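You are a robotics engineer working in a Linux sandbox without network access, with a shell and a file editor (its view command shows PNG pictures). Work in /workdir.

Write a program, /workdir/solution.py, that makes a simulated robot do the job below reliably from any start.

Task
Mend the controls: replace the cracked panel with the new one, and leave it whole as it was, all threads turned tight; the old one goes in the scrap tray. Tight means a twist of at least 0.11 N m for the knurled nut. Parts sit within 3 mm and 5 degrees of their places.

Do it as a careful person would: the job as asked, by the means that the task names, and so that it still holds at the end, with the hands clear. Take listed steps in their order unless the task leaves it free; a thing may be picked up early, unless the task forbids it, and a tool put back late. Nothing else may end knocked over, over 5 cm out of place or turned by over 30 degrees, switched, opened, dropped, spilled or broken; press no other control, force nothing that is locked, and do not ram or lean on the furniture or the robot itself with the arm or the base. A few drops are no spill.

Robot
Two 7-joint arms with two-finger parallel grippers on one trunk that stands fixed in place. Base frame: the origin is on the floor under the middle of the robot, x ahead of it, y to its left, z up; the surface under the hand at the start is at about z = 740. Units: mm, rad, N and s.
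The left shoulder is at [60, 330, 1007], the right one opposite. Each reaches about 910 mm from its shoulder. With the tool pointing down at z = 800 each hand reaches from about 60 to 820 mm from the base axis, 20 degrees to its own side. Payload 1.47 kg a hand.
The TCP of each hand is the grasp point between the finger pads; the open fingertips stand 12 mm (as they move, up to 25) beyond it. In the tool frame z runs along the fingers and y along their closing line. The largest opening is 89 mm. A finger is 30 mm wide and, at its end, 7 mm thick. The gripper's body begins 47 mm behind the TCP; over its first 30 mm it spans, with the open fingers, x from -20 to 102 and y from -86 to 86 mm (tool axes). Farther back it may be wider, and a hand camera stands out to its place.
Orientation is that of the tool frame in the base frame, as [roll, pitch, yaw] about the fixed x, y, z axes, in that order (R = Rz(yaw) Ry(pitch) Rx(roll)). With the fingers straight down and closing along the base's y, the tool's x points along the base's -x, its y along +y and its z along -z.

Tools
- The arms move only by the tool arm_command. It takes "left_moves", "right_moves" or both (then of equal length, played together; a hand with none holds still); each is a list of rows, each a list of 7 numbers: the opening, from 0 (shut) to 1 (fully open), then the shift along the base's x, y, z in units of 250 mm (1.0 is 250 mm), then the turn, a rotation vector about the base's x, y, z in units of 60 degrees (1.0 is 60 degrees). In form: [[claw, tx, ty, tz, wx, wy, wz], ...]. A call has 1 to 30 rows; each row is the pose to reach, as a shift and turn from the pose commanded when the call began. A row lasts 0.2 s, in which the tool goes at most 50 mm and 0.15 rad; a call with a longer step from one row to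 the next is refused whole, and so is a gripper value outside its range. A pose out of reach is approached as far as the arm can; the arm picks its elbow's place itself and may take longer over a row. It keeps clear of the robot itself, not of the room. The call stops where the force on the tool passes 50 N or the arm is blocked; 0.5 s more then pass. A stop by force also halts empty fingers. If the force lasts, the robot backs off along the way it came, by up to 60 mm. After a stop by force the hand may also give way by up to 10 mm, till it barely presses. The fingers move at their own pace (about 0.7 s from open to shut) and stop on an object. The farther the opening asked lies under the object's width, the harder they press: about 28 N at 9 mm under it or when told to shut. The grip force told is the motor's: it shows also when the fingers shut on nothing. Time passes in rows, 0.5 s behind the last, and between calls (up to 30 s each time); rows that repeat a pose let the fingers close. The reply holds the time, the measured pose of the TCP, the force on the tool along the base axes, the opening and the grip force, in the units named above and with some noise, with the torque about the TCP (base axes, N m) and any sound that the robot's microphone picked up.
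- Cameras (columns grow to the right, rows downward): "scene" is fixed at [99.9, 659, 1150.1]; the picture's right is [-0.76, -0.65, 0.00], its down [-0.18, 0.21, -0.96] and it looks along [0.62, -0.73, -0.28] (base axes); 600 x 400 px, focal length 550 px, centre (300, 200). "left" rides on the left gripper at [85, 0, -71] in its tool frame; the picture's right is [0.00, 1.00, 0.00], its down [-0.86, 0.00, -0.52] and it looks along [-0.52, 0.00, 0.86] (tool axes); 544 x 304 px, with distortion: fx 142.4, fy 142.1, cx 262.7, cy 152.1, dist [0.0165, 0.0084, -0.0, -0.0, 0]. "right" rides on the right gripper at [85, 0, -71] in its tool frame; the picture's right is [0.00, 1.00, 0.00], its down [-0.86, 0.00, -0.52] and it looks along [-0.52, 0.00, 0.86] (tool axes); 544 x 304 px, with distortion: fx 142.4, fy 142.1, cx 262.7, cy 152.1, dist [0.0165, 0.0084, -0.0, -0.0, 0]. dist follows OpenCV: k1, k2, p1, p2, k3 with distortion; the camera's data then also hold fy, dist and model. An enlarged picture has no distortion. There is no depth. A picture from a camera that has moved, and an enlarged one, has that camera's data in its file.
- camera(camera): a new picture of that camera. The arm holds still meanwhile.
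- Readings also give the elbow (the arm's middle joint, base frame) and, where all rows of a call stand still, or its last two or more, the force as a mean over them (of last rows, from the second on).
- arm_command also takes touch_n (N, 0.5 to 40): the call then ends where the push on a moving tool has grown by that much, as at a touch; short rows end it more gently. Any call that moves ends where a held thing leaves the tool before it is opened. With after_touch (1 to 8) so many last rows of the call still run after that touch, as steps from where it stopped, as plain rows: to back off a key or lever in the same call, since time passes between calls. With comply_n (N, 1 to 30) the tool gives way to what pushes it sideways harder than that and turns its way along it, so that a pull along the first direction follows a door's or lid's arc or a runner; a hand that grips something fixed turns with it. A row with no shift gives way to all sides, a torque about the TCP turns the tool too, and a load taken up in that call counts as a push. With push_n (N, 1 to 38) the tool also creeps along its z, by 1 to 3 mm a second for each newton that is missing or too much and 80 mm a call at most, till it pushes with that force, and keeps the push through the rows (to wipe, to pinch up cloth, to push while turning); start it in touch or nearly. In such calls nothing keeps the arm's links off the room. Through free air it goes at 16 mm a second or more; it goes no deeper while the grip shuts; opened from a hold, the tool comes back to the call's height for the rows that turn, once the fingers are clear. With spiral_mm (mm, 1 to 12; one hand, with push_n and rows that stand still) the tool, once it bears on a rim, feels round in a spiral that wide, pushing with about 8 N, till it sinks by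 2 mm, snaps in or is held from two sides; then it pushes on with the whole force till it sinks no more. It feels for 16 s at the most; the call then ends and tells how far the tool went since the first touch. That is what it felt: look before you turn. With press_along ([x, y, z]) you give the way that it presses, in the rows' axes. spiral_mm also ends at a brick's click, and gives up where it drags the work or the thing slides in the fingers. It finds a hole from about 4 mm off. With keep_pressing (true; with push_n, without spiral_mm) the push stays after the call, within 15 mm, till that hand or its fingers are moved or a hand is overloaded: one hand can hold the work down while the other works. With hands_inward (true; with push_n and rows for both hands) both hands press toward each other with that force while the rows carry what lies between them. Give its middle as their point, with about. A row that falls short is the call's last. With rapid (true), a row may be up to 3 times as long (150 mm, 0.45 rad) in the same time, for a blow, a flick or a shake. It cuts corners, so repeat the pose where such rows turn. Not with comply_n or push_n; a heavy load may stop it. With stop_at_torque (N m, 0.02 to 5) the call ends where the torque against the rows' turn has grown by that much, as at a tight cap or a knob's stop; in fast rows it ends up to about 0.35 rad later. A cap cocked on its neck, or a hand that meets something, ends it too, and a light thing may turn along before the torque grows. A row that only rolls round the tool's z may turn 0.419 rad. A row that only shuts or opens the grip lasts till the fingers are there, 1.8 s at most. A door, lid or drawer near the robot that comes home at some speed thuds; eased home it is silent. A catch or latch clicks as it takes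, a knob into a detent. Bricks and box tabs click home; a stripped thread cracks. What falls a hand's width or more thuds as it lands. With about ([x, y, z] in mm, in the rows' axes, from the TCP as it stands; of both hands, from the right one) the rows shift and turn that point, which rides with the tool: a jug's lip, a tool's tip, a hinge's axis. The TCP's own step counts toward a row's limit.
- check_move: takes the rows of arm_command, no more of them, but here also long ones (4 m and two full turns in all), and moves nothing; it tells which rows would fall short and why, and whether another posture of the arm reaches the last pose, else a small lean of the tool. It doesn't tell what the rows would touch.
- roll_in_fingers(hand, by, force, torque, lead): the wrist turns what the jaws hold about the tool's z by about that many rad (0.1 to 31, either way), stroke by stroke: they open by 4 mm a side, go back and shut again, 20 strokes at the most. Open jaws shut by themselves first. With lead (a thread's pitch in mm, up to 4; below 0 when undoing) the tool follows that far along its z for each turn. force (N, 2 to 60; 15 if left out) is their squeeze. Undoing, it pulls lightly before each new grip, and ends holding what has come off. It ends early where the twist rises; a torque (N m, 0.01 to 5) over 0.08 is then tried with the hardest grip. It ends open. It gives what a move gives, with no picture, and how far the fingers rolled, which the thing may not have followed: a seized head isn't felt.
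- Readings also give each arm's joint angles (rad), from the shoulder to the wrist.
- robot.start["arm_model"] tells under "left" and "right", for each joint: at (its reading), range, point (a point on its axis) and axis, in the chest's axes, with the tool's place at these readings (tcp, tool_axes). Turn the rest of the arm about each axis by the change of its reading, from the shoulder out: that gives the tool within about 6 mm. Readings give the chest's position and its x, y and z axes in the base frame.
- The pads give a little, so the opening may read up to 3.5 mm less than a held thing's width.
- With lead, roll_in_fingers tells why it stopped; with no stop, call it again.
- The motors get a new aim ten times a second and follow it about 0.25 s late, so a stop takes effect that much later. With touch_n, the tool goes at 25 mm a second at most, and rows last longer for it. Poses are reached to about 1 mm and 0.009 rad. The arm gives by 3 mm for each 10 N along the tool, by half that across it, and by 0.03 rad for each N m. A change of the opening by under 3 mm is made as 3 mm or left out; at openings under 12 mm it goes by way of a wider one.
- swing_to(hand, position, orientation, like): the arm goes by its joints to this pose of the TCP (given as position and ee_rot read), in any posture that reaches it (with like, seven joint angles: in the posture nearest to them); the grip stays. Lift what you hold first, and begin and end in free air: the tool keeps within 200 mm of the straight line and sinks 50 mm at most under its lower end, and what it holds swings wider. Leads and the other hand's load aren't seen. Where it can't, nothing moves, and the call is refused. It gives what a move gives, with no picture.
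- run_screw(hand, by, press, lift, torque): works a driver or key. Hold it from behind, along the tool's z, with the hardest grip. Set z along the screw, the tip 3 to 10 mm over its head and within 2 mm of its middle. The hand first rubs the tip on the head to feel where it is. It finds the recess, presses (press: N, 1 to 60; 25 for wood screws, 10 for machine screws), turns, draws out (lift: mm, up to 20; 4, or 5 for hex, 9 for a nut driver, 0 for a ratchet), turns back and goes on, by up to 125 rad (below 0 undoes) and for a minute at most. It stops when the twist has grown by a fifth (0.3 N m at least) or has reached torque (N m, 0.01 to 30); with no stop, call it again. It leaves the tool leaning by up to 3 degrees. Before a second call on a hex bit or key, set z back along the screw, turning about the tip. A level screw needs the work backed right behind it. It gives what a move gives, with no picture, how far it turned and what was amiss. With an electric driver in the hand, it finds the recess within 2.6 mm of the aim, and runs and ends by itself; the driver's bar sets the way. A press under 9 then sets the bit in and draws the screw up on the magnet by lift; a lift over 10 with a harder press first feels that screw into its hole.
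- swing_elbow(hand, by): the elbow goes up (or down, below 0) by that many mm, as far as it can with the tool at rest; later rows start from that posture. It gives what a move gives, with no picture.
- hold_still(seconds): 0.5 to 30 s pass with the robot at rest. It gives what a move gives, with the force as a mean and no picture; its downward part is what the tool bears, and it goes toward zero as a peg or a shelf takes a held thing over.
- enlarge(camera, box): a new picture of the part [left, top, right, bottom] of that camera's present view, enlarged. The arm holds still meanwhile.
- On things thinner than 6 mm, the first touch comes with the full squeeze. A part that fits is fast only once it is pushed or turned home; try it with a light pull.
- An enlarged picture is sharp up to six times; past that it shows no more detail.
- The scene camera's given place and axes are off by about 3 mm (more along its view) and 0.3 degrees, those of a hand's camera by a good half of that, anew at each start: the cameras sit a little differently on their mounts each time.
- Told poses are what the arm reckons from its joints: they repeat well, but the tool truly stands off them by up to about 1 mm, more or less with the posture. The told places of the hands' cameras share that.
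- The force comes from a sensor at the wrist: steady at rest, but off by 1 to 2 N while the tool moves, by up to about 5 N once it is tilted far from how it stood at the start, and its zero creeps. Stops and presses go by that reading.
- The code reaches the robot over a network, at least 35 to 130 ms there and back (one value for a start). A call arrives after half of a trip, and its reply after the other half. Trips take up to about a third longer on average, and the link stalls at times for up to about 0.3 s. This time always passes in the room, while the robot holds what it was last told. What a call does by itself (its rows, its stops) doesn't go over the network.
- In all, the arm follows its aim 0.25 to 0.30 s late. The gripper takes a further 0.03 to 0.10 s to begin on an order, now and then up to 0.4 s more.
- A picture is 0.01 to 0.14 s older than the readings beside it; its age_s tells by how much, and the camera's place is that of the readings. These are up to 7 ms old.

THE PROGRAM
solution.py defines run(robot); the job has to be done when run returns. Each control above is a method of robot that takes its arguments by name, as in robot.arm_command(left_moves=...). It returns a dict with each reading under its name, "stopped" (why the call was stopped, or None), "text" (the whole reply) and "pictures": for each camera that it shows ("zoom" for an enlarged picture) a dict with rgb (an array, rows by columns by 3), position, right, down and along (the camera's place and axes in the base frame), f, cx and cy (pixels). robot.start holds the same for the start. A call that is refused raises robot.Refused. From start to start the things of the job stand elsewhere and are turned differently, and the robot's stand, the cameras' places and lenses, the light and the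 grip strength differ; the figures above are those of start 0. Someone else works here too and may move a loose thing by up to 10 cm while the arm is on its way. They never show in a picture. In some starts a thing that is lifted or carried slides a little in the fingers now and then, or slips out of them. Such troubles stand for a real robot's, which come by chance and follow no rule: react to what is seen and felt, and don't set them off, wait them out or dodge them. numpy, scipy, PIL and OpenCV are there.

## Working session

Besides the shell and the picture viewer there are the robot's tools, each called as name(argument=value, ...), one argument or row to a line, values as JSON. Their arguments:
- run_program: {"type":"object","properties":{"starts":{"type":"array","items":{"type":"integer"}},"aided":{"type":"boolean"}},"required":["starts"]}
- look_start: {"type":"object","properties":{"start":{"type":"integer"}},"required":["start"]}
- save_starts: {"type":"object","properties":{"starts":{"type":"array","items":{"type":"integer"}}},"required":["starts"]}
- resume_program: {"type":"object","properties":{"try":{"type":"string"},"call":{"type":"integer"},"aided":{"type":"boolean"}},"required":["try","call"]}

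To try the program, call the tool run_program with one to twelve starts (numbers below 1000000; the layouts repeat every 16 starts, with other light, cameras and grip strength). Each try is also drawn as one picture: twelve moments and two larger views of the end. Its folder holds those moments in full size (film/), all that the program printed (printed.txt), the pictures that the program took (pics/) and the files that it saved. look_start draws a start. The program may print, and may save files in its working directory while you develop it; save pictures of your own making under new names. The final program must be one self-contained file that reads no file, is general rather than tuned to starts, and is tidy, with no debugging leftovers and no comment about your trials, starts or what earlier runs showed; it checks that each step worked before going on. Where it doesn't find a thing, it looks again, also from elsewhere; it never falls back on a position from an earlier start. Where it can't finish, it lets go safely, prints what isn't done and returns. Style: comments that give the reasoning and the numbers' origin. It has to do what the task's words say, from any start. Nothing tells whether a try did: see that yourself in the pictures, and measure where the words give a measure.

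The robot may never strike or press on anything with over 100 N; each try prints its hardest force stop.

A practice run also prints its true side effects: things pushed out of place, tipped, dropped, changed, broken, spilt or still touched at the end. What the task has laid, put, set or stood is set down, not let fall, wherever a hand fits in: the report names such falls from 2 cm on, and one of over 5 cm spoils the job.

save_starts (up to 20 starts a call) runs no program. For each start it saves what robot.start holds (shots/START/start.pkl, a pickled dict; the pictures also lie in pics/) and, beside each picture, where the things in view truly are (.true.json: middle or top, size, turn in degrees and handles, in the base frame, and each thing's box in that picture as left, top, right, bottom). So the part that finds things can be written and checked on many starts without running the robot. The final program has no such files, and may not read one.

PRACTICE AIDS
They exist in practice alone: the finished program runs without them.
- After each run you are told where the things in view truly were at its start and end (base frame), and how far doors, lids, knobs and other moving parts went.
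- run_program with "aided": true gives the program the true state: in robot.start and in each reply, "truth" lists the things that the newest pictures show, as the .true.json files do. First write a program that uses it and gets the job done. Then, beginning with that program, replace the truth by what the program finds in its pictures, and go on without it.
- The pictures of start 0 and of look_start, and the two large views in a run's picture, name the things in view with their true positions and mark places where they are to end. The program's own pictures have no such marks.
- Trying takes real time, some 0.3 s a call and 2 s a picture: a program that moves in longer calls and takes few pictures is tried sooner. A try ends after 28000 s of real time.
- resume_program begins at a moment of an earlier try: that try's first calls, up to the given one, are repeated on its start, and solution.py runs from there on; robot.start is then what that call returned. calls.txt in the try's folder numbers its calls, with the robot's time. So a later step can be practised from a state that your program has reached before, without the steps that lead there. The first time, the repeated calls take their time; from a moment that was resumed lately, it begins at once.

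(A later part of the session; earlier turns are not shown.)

View /workdir/tmp/ends_042.png

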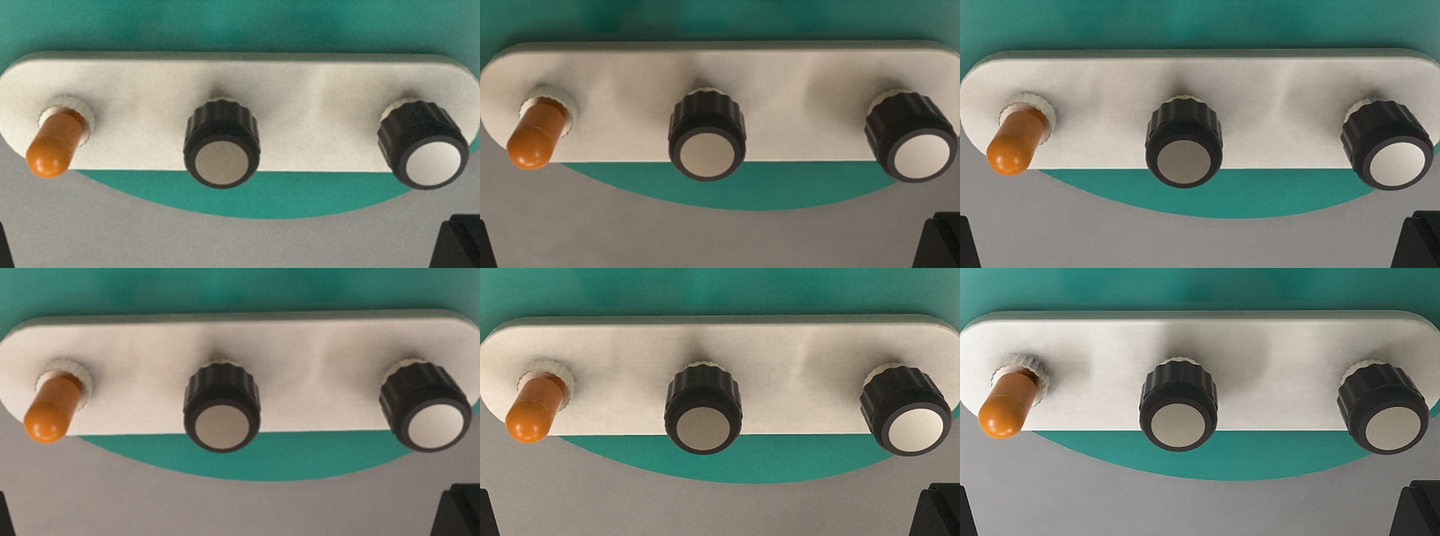

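run_program(
  starts=[3024,3025,3026,3027,3028,3029,3030,3031,3032,3033,3034,3035],
)

```text
start 3024: the program ran to its end; ended at 1947 s after 487 calls; force stops 0; side effects: none; picture: runs/043_start3024/film.png
truly, at the start (base frame, mm): new panel middle [618.0, -87.0, 754.0], turned -9.0 degrees; knurled nut middle [571.0, 150.0, 791.0], turned -90.0 degrees; switch tip middle [571.0, 150.0, 806.0], turned -90.0 degrees; knurled nut middle [578.0, 101.0, 791.0], turned -90.0 degrees; black knob middle [578.0, 101.0, 805.0], turned -90.0 degrees; knurled nut middle [587.0, 42.0, 791.0], turned -90.0 degrees; black knob middle [587.0, 42.0, 805.0], turned -90.0 degrees; cracked panel middle [579.0, 95.0, 784.0], turned -82.0 degrees; scrap tray top [643.0, -185.0, 744.0], turned -90.0 degrees; guitar body middle [672.0, 181.0, 774.0], turned -90.0 degrees; panel rest middle [618.0, -87.0, 745.0], turned -9.0 degrees; gold pole piece middle [569.0, 502.0, 759.0], turned -90.0 degrees
truly, at the end (base frame, mm): new panel middle [572.0, 105.0, 784.0], turned -84.0 degrees; knurled nut middle [566.0, 160.0, 791.0], turned -124.0 degrees; switch tip middle [566.0, 160.0, 806.0], turned -92.0 degrees; knurled nut middle [571.0, 110.0, 791.0], turned -121.0 degrees; black knob middle [571.0, 110.0, 805.0], turned -91.0 degrees; knurled nut middle [578.0, 51.0, 791.0], turned -122.0 degrees; black knob middle [578.0, 51.0, 805.0], turned -106.0 degrees; cracked panel middle [640.0, -184.0, 748.0], turned -180.0 degrees; scrap tray top [643.0, -185.0, 744.0], turned -90.0 degrees; pole holder middle [623.0, 520.0, 747.0], turned 0.0 degrees; gold pole piece middle [641.0, 502.0, 759.0], turned -90.0 degrees
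The new panel is on, its nuts are tight, the caps are home and the old panel is in the tray.

start 3025: the program ran to its end; ended at 1931 s after 487 calls; force stops 0; side effects: none; picture: runs/043_start3025/film.png
truly, at the start (base frame, mm): new panel middle [590.0, -62.0, 754.0], turned -1.0 degrees; knurled nut middle [571.0, 150.0, 791.0], turned -90.0 degrees; switch tip middle [571.0, 150.0, 806.0], turned -90.0 degrees; knurled nut middle [578.0, 101.0, 791.0], turned -90.0 degrees; black knob middle [578.0, 101.0, 805.0], turned -90.0 degrees; knurled nut middle [587.0, 42.0, 791.0], turned -90.0 degrees; black knob middle [587.0, 42.0, 805.0], turned -90.0 degrees; cracked panel middle [579.0, 95.0, 784.0], turned -82.0 degrees; scrap tray top [643.0, -185.0, 744.0], turned -90.0 degrees; panel rest middle [590.0, -62.0, 745.0], turned -1.0 degrees; scrap tray middle [643.0, -185.0, 752.0], turned -90.0 degrees; guitar body middle [672.0, 181.0, 774.0], turned -90.0 degrees
truly, at the end (base frame, mm): new panel middle [578.0, 93.0, 784.0], turned -81.0 degrees; knurled nut middle [570.0, 149.0, 791.0], turned -121.0 degrees; switch tip middle [571.0, 149.0, 806.0], turned -94.0 degrees; knurled nut middle [578.0, 100.0, 791.0], turned -119.0 degrees; black knob middle [578.0, 100.0, 805.0], turned -103.0 degrees; knurled nut middle [586.0, 40.0, 791.0], turned -119.0 degrees; black knob middle [586.0, 40.0, 805.0], turned -104.0 degrees; cracked panel middle [644.0, -185.0, 748.0], turned -180.0 degrees; scrap tray top [643.0, -185.0, 744.0], turned -90.0 degrees; gold pole piece middle [605.0, 502.0, 759.0], turned -90.0 degrees; pole holder middle [623.0, 520.0, 747.0], turned 0.0 degrees; gold pole piece middle [641.0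, 502.0, 759.0], turned -90.0 degrees
The new panel is on, its nuts are tight, the caps are home and the old panel is in the tray.

start 3026: the program ran to its end; ended at 1988 s after 534 calls; force stops 0; side effects: none; picture: runs/043_start3026/film.png
truly, at the start (base frame, mm): new panel middle [542.0, -113.0, 754.0], turned -4.0 degrees; knurled nut middle [521.0, 101.0, 791.0], turned -90.0 degrees; switch tip middle [521.0, 101.0, 806.0], turned -90.0 degrees; knurled nut middle [528.0, 51.0, 791.0], turned -90.0 degrees; black knob middle [528.0, 51.0, 805.0], turned -90.0 degrees; knurled nut middle [537.0, -8.0, 791.0], turned -90.0 degrees; black knob middle [537.0, -8.0, 805.0], turned -90.0 degrees; cracked panel middle [529.0, 45.0, 784.0], turned -82.0 degrees; scrap tray top [593.0, -235.0, 744.0], turned -90.0 degrees; guitar body middle [622.0, 132.0, 774.0], turned -90.0 degrees; panel rest middle [542.0, -113.0, 745.0], turned -4.0 degrees; scrap tray middle [593.0, -235.0, 752.0], turned -90.0 degrees; gold pole piece middle [519.0, 452.0, 759.0], turned -90.0 degrees; gold pole piece middle [555.0, 452.0, 759.0], turned -90.0 degrees; gold pole piece middle [591.0, 452.0, 759.0], turned -90.0 degrees; silver pole piece middle [519.0, 488.0, 759.0], turned -90.0 degrees
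truly, at the end (base frame, mm): new panel middle [540.0, 43.0, 784.0], turned -80.0 degrees; knurled nut middle [531.0, 97.0, 791.0], turned -121.0 degrees; switch tip middle [531.0, 97.0, 806.0], turned -91.0 degrees; knurled nut middle [539.0, 48.0, 791.0], turned -118.0 degrees; black knob middle [539.0, 48.0, 805.0], turned -92.0 degrees; knurled nut middle [549.0, -11.0, 791.0], turned -118.0 degrees; black knob middle [549.0, -11.0, 805.0], turned -91.0 degrees; cracked panel middle [593.0, -234.0, 748.0], turned -180.0 degrees; scrap tray top [593.0, -235.0, 744.0], turned -90.0 degrees; silver pole piece middle [519.0, 488.0, 759.0], turned -90.0 degrees; gold pole piece middle [519.0, 452.0, 759.0], turned -90.0 degrees; silver pole piece middle [555.0, 488.0, 759.0], turned -90.0 degrees; gold pole piece middle [555.0, 452.0, 759.0], turned -90.0 degrees; pole holder middle [573.0, 470.0, 747.0], turned 0.0 degrees; silver pole piece middle [591.0, 488.0, 759.0], turned -90.0 degrees; gold pole piece middle [591.0, 452.0, 759.0], turned -90.0 degrees
Once more, as the new panel slipped out of the fingers.
The new panel is on, its nuts are tight, the caps are home and the old panel is in the tray.

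start 3027: the program ran to its end; ended at 1968 s after 502 calls; force stops 0; side effects: none; picture: runs/043_start3027/film.png
truly, at the start (base frame, mm): new panel middle [579.0, -22.0, 754.0], turned 4.0 degrees; knurled nut middle [571.0, 201.0, 791.0], turned -90.0 degrees; switch tip middle [571.0, 201.0, 806.0], turned -90.0 degrees; knurled nut middle [578.0, 151.0, 791.0], turned -90.0 degrees; black knob middle [578.0, 151.0, 805.0], turned -90.0 degrees; knurled nut middle [586.0, 92.0, 791.0], turned -90.0 degrees; black knob middle [586.0, 92.0, 805.0], turned -90.0 degrees; cracked panel middle [579.0, 145.0, 784.0], turned -82.0 degrees; scrap tray top [643.0, -135.0, 744.0], turned -90.0 degrees; guitar body middle [672.0, 232.0, 774.0], turned -90.0 degrees; panel rest middle [579.0, -22.0, 745.0], turned 4.0 degrees; scrap tray middle [643.0, -135.0, 752.0], turned -90.0 degrees
truly, at the end (base frame, mm): new panel middle [574.0, 151.0, 784.0], turned -82.0 degrees; knurled nut middle [568.0, 207.0, 791.0], turned -121.0 degrees; switch tip middle [568.0, 207.0, 806.0], turned -94.0 degrees; knurled nut middle [573.0, 157.0, 791.0], turned -120.0 degrees; black knob middle [573.0, 157.0, 805.0], turned -104.0 degrees; knurled nut middle [580.0, 98.0, 791.0], turned -119.0 degrees; black knob middle [580.0, 98.0, 805.0], turned -104.0 degrees; cracked panel middle [644.0, -135.0, 748.0], turned -180.0 degrees; scrap tray top [643.0, -135.0, 744.0], turned -90.0 degrees; gold pole piece middle [569.0, 552.0, 759.0], turned -90.0 degrees; silver pole piece middle [569.0, 588.0, 759.0], turned -90.0 degrees; gold pole piece middle [605.0, 552.0, 759.0], turned -90.0 degrees; silver pole piece middle [605.0, 588.0, 759.0],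 turned -90.0 degrees
The new panel is on, its nuts are tight, the caps are home and the old panel is in the tray.

start 3028: the program ran to its end; ended at 1981 s after 513 calls; force stops 0; side effects: none; picture: runs/043_start3028/film.png
truly, at the start (base frame, mm): new panel middle [604.0, -27.0, 754.0], turned -13.0 degrees; knurled nut middle [621.0, 200.0, 791.0], turned -90.0 degrees; switch tip middle [621.0, 200.0, 806.0], turned -90.0 degrees; knurled nut middle [628.0, 151.0, 791.0], turned -90.0 degrees; black knob middle [628.0, 151.0, 805.0], turned -90.0 degrees; knurled nut middle [637.0, 92.0, 791.0], turned -90.0 degrees; black knob middle [637.0, 92.0, 805.0], turned -90.0 degrees; cracked panel middle [629.0, 145.0, 784.0], turned -82.0 degrees; scrap tray top [693.0, -135.0, 744.0], turned -90.0 degrees; panel rest middle [604.0, -27.0, 745.0], turned -13.0 degrees; scrap tray middle [693.0, -135.0, 752.0], turned -90.0 degrees
truly, at the end (base frame, mm): new panel middle [628.0, 147.0, 784.0], turned -82.0 degrees; knurled nut middle [621.0, 202.0, 791.0], turned -118.0 degrees; switch tip middle [621.0, 202.0, 806.0], turned -91.0 degrees; knurled nut middle [628.0, 153.0, 791.0], turned -120.0 degrees; black knob middle [628.0, 153.0, 805.0], turned -40.0 degrees; knurled nut middle [636.0, 93.0, 791.0], turned -117.0 degrees; black knob middle [636.0, 93.0, 805.0], turned -91.0 degrees; cracked panel middle [691.0, -135.0, 748.0], turned -179.0 degrees; scrap tray top [693.0, -135.0, 744.0], turned -90.0 degrees; gold pole piece middle [619.0, 552.0, 759.0], turned -90.0 degrees; silver pole piece middle [619.0, 588.0, 759.0], turned -90.0 degrees
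Once more, as the jaws did not get the knob.
The new panel is on, its nuts are tight, the caps are home and the old panel is in the tray.

start 3029: the program ran to its end; ended at 2037 s after 541 calls; force stops 0; side effects: none; picture: runs/043_start3029/film.png
truly, at the start (base frame, mm): new panel middle [720.0, -21.0, 754.0], turned -11.0 degrees; knurled nut middle [621.0, 200.0, 791.0], turned -90.0 degrees; switch tip middle [621.0, 200.0, 806.0], turned -90.0 degrees; knurled nut middle [628.0, 151.0, 791.0], turned -90.0 degrees; black knob middle [628.0, 151.0, 805.0], turned -90.0 degrees; knurled nut middle [637.0, 92.0, 791.0], turned -90.0 degrees; black knob middle [637.0, 92.0, 805.0], turned -90.0 degrees; cracked panel middle [629.0, 145.0, 784.0], turned -82.0 degrees; scrap tray top [693.0, -135.0, 744.0], turned -90.0 degrees; scrap tray middle [693.0, -135.0, 752.0], turned -90.0 degrees; panel rest middle [720.0, -21.0, 745.0], turned -11.0 degrees
truly, at the end (base frame, mm): new panel middle [629.0, 141.0, 784.0], turned -81.0 degrees; knurled nut middle [620.0, 197.0, 791.0], turned -118.0 degrees; switch tip middle [620.0, 196.0, 806.0], turned -95.0 degrees; knurled nut middle [628.0, 147.0, 791.0], turned -116.0 degrees; black knob middle [628.0, 147.0, 805.0], turned -92.0 degrees; knurled nut middle [637.0, 88.0, 791.0], turned -116.0 degrees; black knob middle [637.0, 88.0, 805.0], turned -92.0 degrees; cracked panel middle [691.0, -136.0, 748.0], turned -180.0 degrees; scrap tray top [693.0, -135.0, 744.0], turned -90.0 degrees
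Once more, as the switch tip slipped out of the fingers.
Once more, as the jaws did not get the switch tip.
The new panel is on, its nuts are tight, the caps are home and the old panel is in the tray.

start 3030: the program ran to its end; ended at 2037 s after 541 calls; force stops 0; side effects: none; picture: runs/043_start3030/film.png
truly, at the start (base frame, mm): new panel middle [487.0, 31.0, 754.0], turned 12.0 degrees; knurled nut middle [521.0, 251.0, 791.0], turned -90.0 degrees; switch tip middle [521.0, 251.0, 806.0], turned -90.0 degrees; knurled nut middle [528.0, 201.0, 791.0], turned -90.0 degrees; black knob middle [528.0, 201.0, 805.0], turned -90.0 degrees; knurled nut middle [536.0, 142.0, 791.0], turned -90.0 degrees; black knob middle [536.0, 142.0, 805.0], turned -90.0 degrees; cracked panel middle [529.0, 195.0, 784.0], turned -82.0 degrees; scrap tray top [593.0, -85.0, 744.0], turned -90.0 degrees; panel rest middle [487.0, 31.0, 745.0], turned 12.0 degrees; scrap tray middle [593.0, -85.0, 752.0], turned -90.0 degrees; guitar body middle [622.0, 282.0, 774.0], turned -90.0 degrees; gold pole piece middle [519.0, 602.0, 759.0], turned -90.0 degrees; gold pole piece middle [555.0, 602.0, 759.0], turned -90.0 degrees; gold pole piece middle [591.0, 602.0, 759.0], turned -90.0 degrees
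truly, at the end (base frame, mm): new panel middle [528.0, 192.0, 784.0], turned -80.0 degrees; knurled nut middle [520.0, 247.0, 791.0], turned -122.0 degrees; switch tip middle [520.0, 247.0, 806.0], turned -92.0 degrees; knurled nut middle [527.0, 198.0, 791.0], turned -120.0 degrees; black knob middle [527.0, 198.0, 805.0], turned -103.0 degrees; knurled nut middle [536.0, 138.0, 791.0], turned -119.0 degrees; black knob middle [536.0, 138.0, 805.0], turned -103.0 degrees; cracked panel middle [594.0, -85.0, 748.0], turned 180.0 degrees; scrap tray top [593.0, -85.0, 744.0], turned -90.0 degrees; gold pole piece middle [519.0, 602.0, 759.0], turned -90.0 degrees; silver pole piece middle [519.0, 638.0, 759.0], turned -90.0 degrees; gold pole piece middle [555.0, 602.0, 759.0], turned -90.0 degrees; silver pole piece middle [555.0, 638.0, 759.0], turned -90.0 degrees; gold pole piece middle [591.0, 602.0, 759.0], turned -90.0 degrees; pole holder middle [573.0, 620.0, 747.0], turned 0.0 degrees
Once more, as the jaws did not get the knob.
Once more, as the knob slipped out of the fingers.
The new panel is on, its nuts are tight, the caps are home and the old panel is in the tray.

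start 3031: the program ran to its end; ended at 1977 s after 510 calls; force stops 0; side effects: none; picture: runs/043_start3031/film.png
truly, at the start (base frame, mm): new panel middle [644.0, -91.0, 754.0], turned 2.0 degrees; knurled nut middle [571.0, 151.0, 791.0], turned -90.0 degrees; switch tip middle [571.0, 151.0, 806.0], turned -90.0 degrees; black knob middle [578.0, 101.0, 805.0], turned -90.0 degrees; black knob middle [586.0, 42.0, 805.0], turned -90.0 degrees; cracked panel middle [579.0, 95.0, 784.0], turned -82.0 degrees; scrap tray top [643.0, -185.0, 744.0], turned -90.0 degrees; scrap tray middle [643.0, -185.0, 752.0], turned -90.0 degrees; panel rest middle [644.0, -91.0, 745.0], turned 2.0 degrees; guitar body middle [672.0, 182.0, 774.0], turned -90.0 degrees; gold pole piece middle [569.0, 502.0, 759.0], turned -90.0 degrees; gold pole piece middle [605.0, 502.0, 759.0], turned -90.0 degrees; silver pole piece middle [569.0, 538.0, 759.0], turned -90.0 degrees
truly, at the end (base frame, mm): new panel middle [577.0, 97.0, 784.0], turned -81.0 degrees; knurled nut middle [569.0, 152.0, 791.0], turned -120.0 degrees; switch tip middle [569.0, 152.0, 806.0], turned -137.0 degrees; knurled nut middle [576.0, 103.0, 791.0], turned -119.0 degrees; black knob middle [576.0, 103.0, 805.0], turned -104.0 degrees; knurled nut middle [584.0, 43.0, 791.0], turned -119.0 degrees; black knob middle [584.0, 43.0, 805.0], turned -104.0 degrees; cracked panel middle [641.0, -184.0, 748.0], turned -180.0 degrees; scrap tray top [643.0, -185.0, 744.0], turned -90.0 degrees; gold pole piece middle [569.0, 502.0, 759.0], turned -90.0 degrees; silver pole piece middle [569.0, 538.0, 759.0], turned -90.0 degrees; gold pole piece middle [605.0, 502.0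, 759.0], turned -90.0 degrees; silver pole piece middle [605.0, 538.0, 759.0], turned -90.0 degrees; pole holder middle [623.0, 520.0, 747.0], turned 0.0 degrees; gold pole piece middle [641.0, 502.0, 759.0], turned -90.0 degrees
Once more, as the jaws did not get the switch tip.
The new panel is on, its nuts are tight, the caps are home and the old panel is in the tray.

start 3032: the program ran to its end; ended at 1929 s after 472 calls; force stops 0; side effects: none; picture: runs/043_start3032/film.png
truly, at the start (base frame, mm): new panel middle [655.0, -119.0, 754.0], turned 6.0 degrees; knurled nut middle [571.0, 101.0, 791.0], turned -90.0 degrees; switch tip middle [571.0, 101.0, 806.0], turned -90.0 degrees; knurled nut middle [578.0, 51.0, 791.0], turned -90.0 degrees; black knob middle [578.0, 51.0, 805.0], turned -90.0 degrees; knurled nut middle [587.0, -8.0, 791.0], turned -90.0 degrees; black knob middle [587.0, -8.0, 805.0], turned -90.0 degrees; cracked panel middle [579.0, 45.0, 784.0], turned -82.0 degrees; scrap tray top [643.0, -235.0, 744.0], turned -90.0 degrees; scrap tray middle [643.0, -235.0, 752.0], turned -90.0 degrees; panel rest middle [655.0, -119.0, 745.0], turned 6.0 degrees; guitar body middle [672.0, 132.0, 774.0], turned -90.0 degrees; gold pole piece middle [569.0, 452.0, 759.0], turned -90.0 degrees
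truly, at the end (base frame, mm): new panel middle [576.0, 53.0, 784.0], turned -84.0 degrees; knurled nut middle [569.0, 108.0, 791.0], turned -150.0 degrees; switch tip middle [569.0, 108.0, 806.0], turned -91.0 degrees; knurled nut middle [575.0, 58.0, 791.0], turned -120.0 degrees; black knob middle [575.0, 58.0, 805.0], turned -92.0 degrees; knurled nut middle [582.0, -1.0, 791.0], turned -119.0 degrees; black knob middle [582.0, -1.0, 805.0], turned -91.0 degrees; cracked panel middle [644.0, -234.0, 748.0], turned -180.0 degrees; scrap tray top [643.0, -235.0, 744.0], turned -90.0 degrees; pole holder middle [623.0, 470.0, 747.0], turned 0.0 degrees
The new panel is on, its nuts are tight, the caps are home and the old panel is in the tray.

start 3033: the program ran to its end; ended at 1950 s after 482 calls; force stops 0; side effects: none; picture: runs/043_start3033/film.png
truly, at the start (base frame, mm): new panel middle [696.0, -80.0, 754.0], turned 13.0 degrees; knurled nut middle [571.0, 150.0, 791.0], turned -90.0 degrees; switch tip middle [571.0, 150.0, 806.0], turned -90.0 degrees; knurled nut middle [578.0, 101.0, 791.0], turned -90.0 degrees; black knob middle [578.0, 101.0, 805.0], turned -90.0 degrees; knurled nut middle [587.0, 42.0, 791.0], turned -90.0 degrees; black knob middle [587.0, 42.0, 805.0], turned -90.0 degrees; cracked panel middle [579.0, 95.0, 784.0], turned -82.0 degrees; scrap tray top [643.0, -185.0, 744.0], turned -90.0 degrees; scrap tray middle [643.0, -185.0, 752.0], turned -90.0 degrees; guitar body middle [672.0, 181.0, 774.0], turned -90.0 degrees; gold pole piece middle [569.0, 502.0, 759.0], turned -90.0 degrees; gold pole piece middle [605.0, 502.0, 759.0], turned -90.0 degrees; silver pole piece middle [569.0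, 538.0, 759.0], turned -90.0 degrees
truly, at the end (base frame, mm): new panel middle [577.0, 94.0, 784.0], turned -81.0 degrees; knurled nut middle [570.0, 149.0, 791.0], turned -121.0 degrees; switch tip middle [570.0, 149.0, 806.0], turned -92.0 degrees; knurled nut middle [577.0, 100.0, 791.0], turned -120.0 degrees; black knob middle [577.0, 100.0, 805.0], turned -93.0 degrees; knurled nut middle [585.0, 40.0, 791.0], turned -119.0 degrees; black knob middle [585.0, 40.0, 805.0], turned -96.0 degrees; cracked panel middle [642.0, -184.0, 748.0], turned 180.0 degrees; scrap tray top [643.0, -185.0, 744.0], turned -90.0 degrees; pole holder middle [623.0, 520.0, 747.0], turned 0.0 degrees; gold pole piece middle [641.0, 502.0, 759.0], turned -90.0 degrees
The new panel is on, its nuts are tight, the caps are home and the old panel is in the tray.

start 3034: the program ran to its end; ended at 1962 s after 495 calls; force stops 0; side effects: none; picture: runs/043_start3034/film.png
truly, at the start (base frame, mm): new panel middle [605.0, -66.0, 754.0], turned 0.0 degrees; knurled nut middle [521.0, 150.0, 791.0], turned -90.0 degrees; switch tip middle [521.0, 150.0, 806.0], turned -90.0 degrees; knurled nut middle [528.0, 101.0, 791.0], turned -90.0 degrees; black knob middle [528.0, 101.0, 805.0], turned -90.0 degrees; black knob middle [537.0, 42.0, 805.0], turned -90.0 degrees; cracked panel middle [529.0, 95.0, 784.0], turned -82.0 degrees; scrap tray top [593.0, -185.0, 744.0], turned -90.0 degrees; scrap tray middle [593.0, -185.0, 752.0], turned -90.0 degrees; panel rest middle [605.0, -66.0, 745.0], turned 0.0 degrees; guitar body middle [622.0, 181.0, 774.0], turned -90.0 degrees
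truly, at the end (base frame, mm): new panel middle [529.0, 92.0, 784.0], turned -80.0 degrees; knurled nut middle [520.0, 147.0, 791.0], turned -120.0 degrees; switch tip middle [520.0, 147.0, 806.0], turned -96.0 degrees; knurled nut middle [528.0, 97.0, 791.0], turned -119.0 degrees; black knob middle [528.0, 97.0, 805.0], turned -98.0 degrees; knurled nut middle [537.0, 38.0, 791.0], turned -135.0 degrees; black knob middle [537.0, 38.0, 805.0], turned -99.0 degrees; cracked panel middle [594.0, -187.0, 748.0], turned -180.0 degrees; scrap tray top [593.0, -185.0, 744.0], turned -90.0 degrees; pole holder middle [573.0, 520.0, 747.0], turned 0.0 degrees; gold pole piece middle [627.0, 502.0, 759.0], turned -90.0 degrees
The new panel is on, its nuts are tight, the caps are home and the old panel is in the tray.

start 3035: the program ran to its end; ended at 2005 s after 527 calls; force stops 0; side effects: none; picture: runs/043_start3035/film.png
truly, at the start (base frame, mm): new panel middle [677.0, -82.0, 754.0], turned 0.0 degrees; knurled nut middle [571.0, 151.0, 791.0], turned -90.0 degrees; switch tip middle [571.0, 151.0, 806.0], turned -90.0 degrees; knurled nut middle [578.0, 101.0, 791.0], turned -90.0 degrees; black knob middle [578.0, 101.0, 805.0], turned -90.0 degrees; knurled nut middle [586.0, 42.0, 791.0], turned -90.0 degrees; black knob middle [586.0, 42.0, 805.0], turned -90.0 degrees; cracked panel middle [579.0, 95.0, 784.0], turned -82.0 degrees; scrap tray top [643.0, -185.0, 744.0], turned -90.0 degrees; scrap tray middle [643.0, -185.0, 752.0], turned -90.0 degrees; guitar body middle [672.0, 182.0, 774.0], turned -90.0 degrees; gold pole piece middle [569.0, 502.0, 759.0], turned -90.0 degrees; panel rest middle [677.0, -82.0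, 745.0], turned 0.0 degrees; gold pole piece middle [605.0, 502.0, 759.0], turned -90.0 degrees; silver pole piece middle [569.0, 538.0, 759.0], turned -90.0 degrees; gold pole piece middle [641.0, 502.0, 759.0], turned -90.0 degrees
truly, at the end (base frame, mm): new panel middle [580.0, 95.0, 784.0], turned -81.0 degrees; knurled nut middle [571.0, 150.0, 791.0], turned -121.0 degrees; switch tip middle [571.0, 151.0, 806.0], turned -92.0 degrees; knurled nut middle [578.0, 101.0, 791.0], turned -119.0 degrees; black knob middle [578.0, 101.0, 805.0], turned -103.0 degrees; knurled nut middle [587.0, 42.0, 791.0], turned -119.0 degrees; black knob middle [587.0, 42.0, 805.0], turned -105.0 degrees; cracked panel middle [642.0, -185.0, 748.0], turned 180.0 degrees; scrap tray top [643.0, -185.0, 744.0], turned -90.0 degrees; gold pole piece middle [569.0, 502.0, 759.0], turned -90.0 degrees; gold pole piece middle [605.0, 502.0, 759.0], turned -90.0 degrees; pole holder middle [623.0, 520.0, 747.0], turned 0.0 degrees; gold pole piece middle [641.0, 502.0, 759.0], turned -90.0 degrees
The new panel is on, its nuts are tight, the caps are home and the old panel is in the tray.
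```

```bash
cd /workdir && cmp solution.py old/solution_040.py && echo "final in place"; for k in "slipped out" "shifted" "did not get|lost the nut" "Once more" "The new panel is on"; do echo "$k: $(grep -l -E "$k" runs/04[023]_start*/printed.txt | wc -l) tries, $(cat runs/04[023]_start*/printed.txt | grep -c -E "$k") times"; done
```

```text
final in place
slipped out: 7 tries, 8 times
shifted: 5 tries, 5 times
did not get|lost the nut: 11 tries, 12 times
Once more: 15 tries, 30 times
The new panel is on: 36 tries, 36 times
```

```bash
cd /workdir && cmp solution.py old/solution_040.py && echo identical && python3 -m py_compile solution.py && echo compiles && wc -l solution.py && grep -nE "open\(|pickle|imwrite|truth|np\.load|np\.save" solution.py | head; sed -n 1,40p solution.py
```

```text
identical
compiles
1518 solution.py
"""Replace the guitar's cracked control panel.

The work follows the leaflet backwards and then forwards: pull off the two knobs
and the switch tip, undo the three nuts, lay the cracked panel in the scrap tray,
lower the new panel over the posts, turn the nuts tight, and press the knobs and
the tip on till they click.  Loose parts wait on the bench meanwhile.

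The left hand does the looking and the fine work; the right one, which is nearer
to the tray, takes the cracked panel away.  Every step checks its result and can
start over from whatever state a slip or a moved part has left behind.

Units: mm, N, N m, rad.
"""
from collections import namedtuple
from functools import partial
from itertools import product

import cv2
import numpy as np
from scipy.ndimage import binary_fill_holes
from scipy.optimize import least_squares
from scipy.spatial import cKDTree
from scipy.spatial.transform import Rotation

# ---- The things, as measured in close pictures and by touch -------------------
BENCH_Z = 740.0                       # as told; replaced by the height that is felt
BODY_H = 40.0                         # the guitar's top over the bench
PANEL_L, PANEL_W, PANEL_H = 160.0, 42.0, 8.0
HOLES = np.array([-54.0, 6.0, 56.0])  # from a panel's middle: knob, knob, switch
HOLE_R = 4.5
TRAY_L, TRAY_W, TRAY_H, TRAY_FLOOR = 210.0, 95.0, 25.0, 4.0
# Heights over the guitar's top.  A cap that is home has its foot at the thread's top.
THREAD_TOP, SHAFT_TOP = 16.0, 28.0
SHAFT_R, THREAD_R = [2.95, 2.95, 2.2], 3.9
PITCH = 1.25
FIRM_PUSH = 28.0                      # about twice what makes a cap click home
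KNOB_DISC_R = 7.53                    # a knob bears a bright disc on its black top

# `grip` is the TCP's height over a held thing's foot: the fingertips end 2.6 mm
# short of a cap's foot and 1 mm short of the others'.  `sure` is the share of its
```

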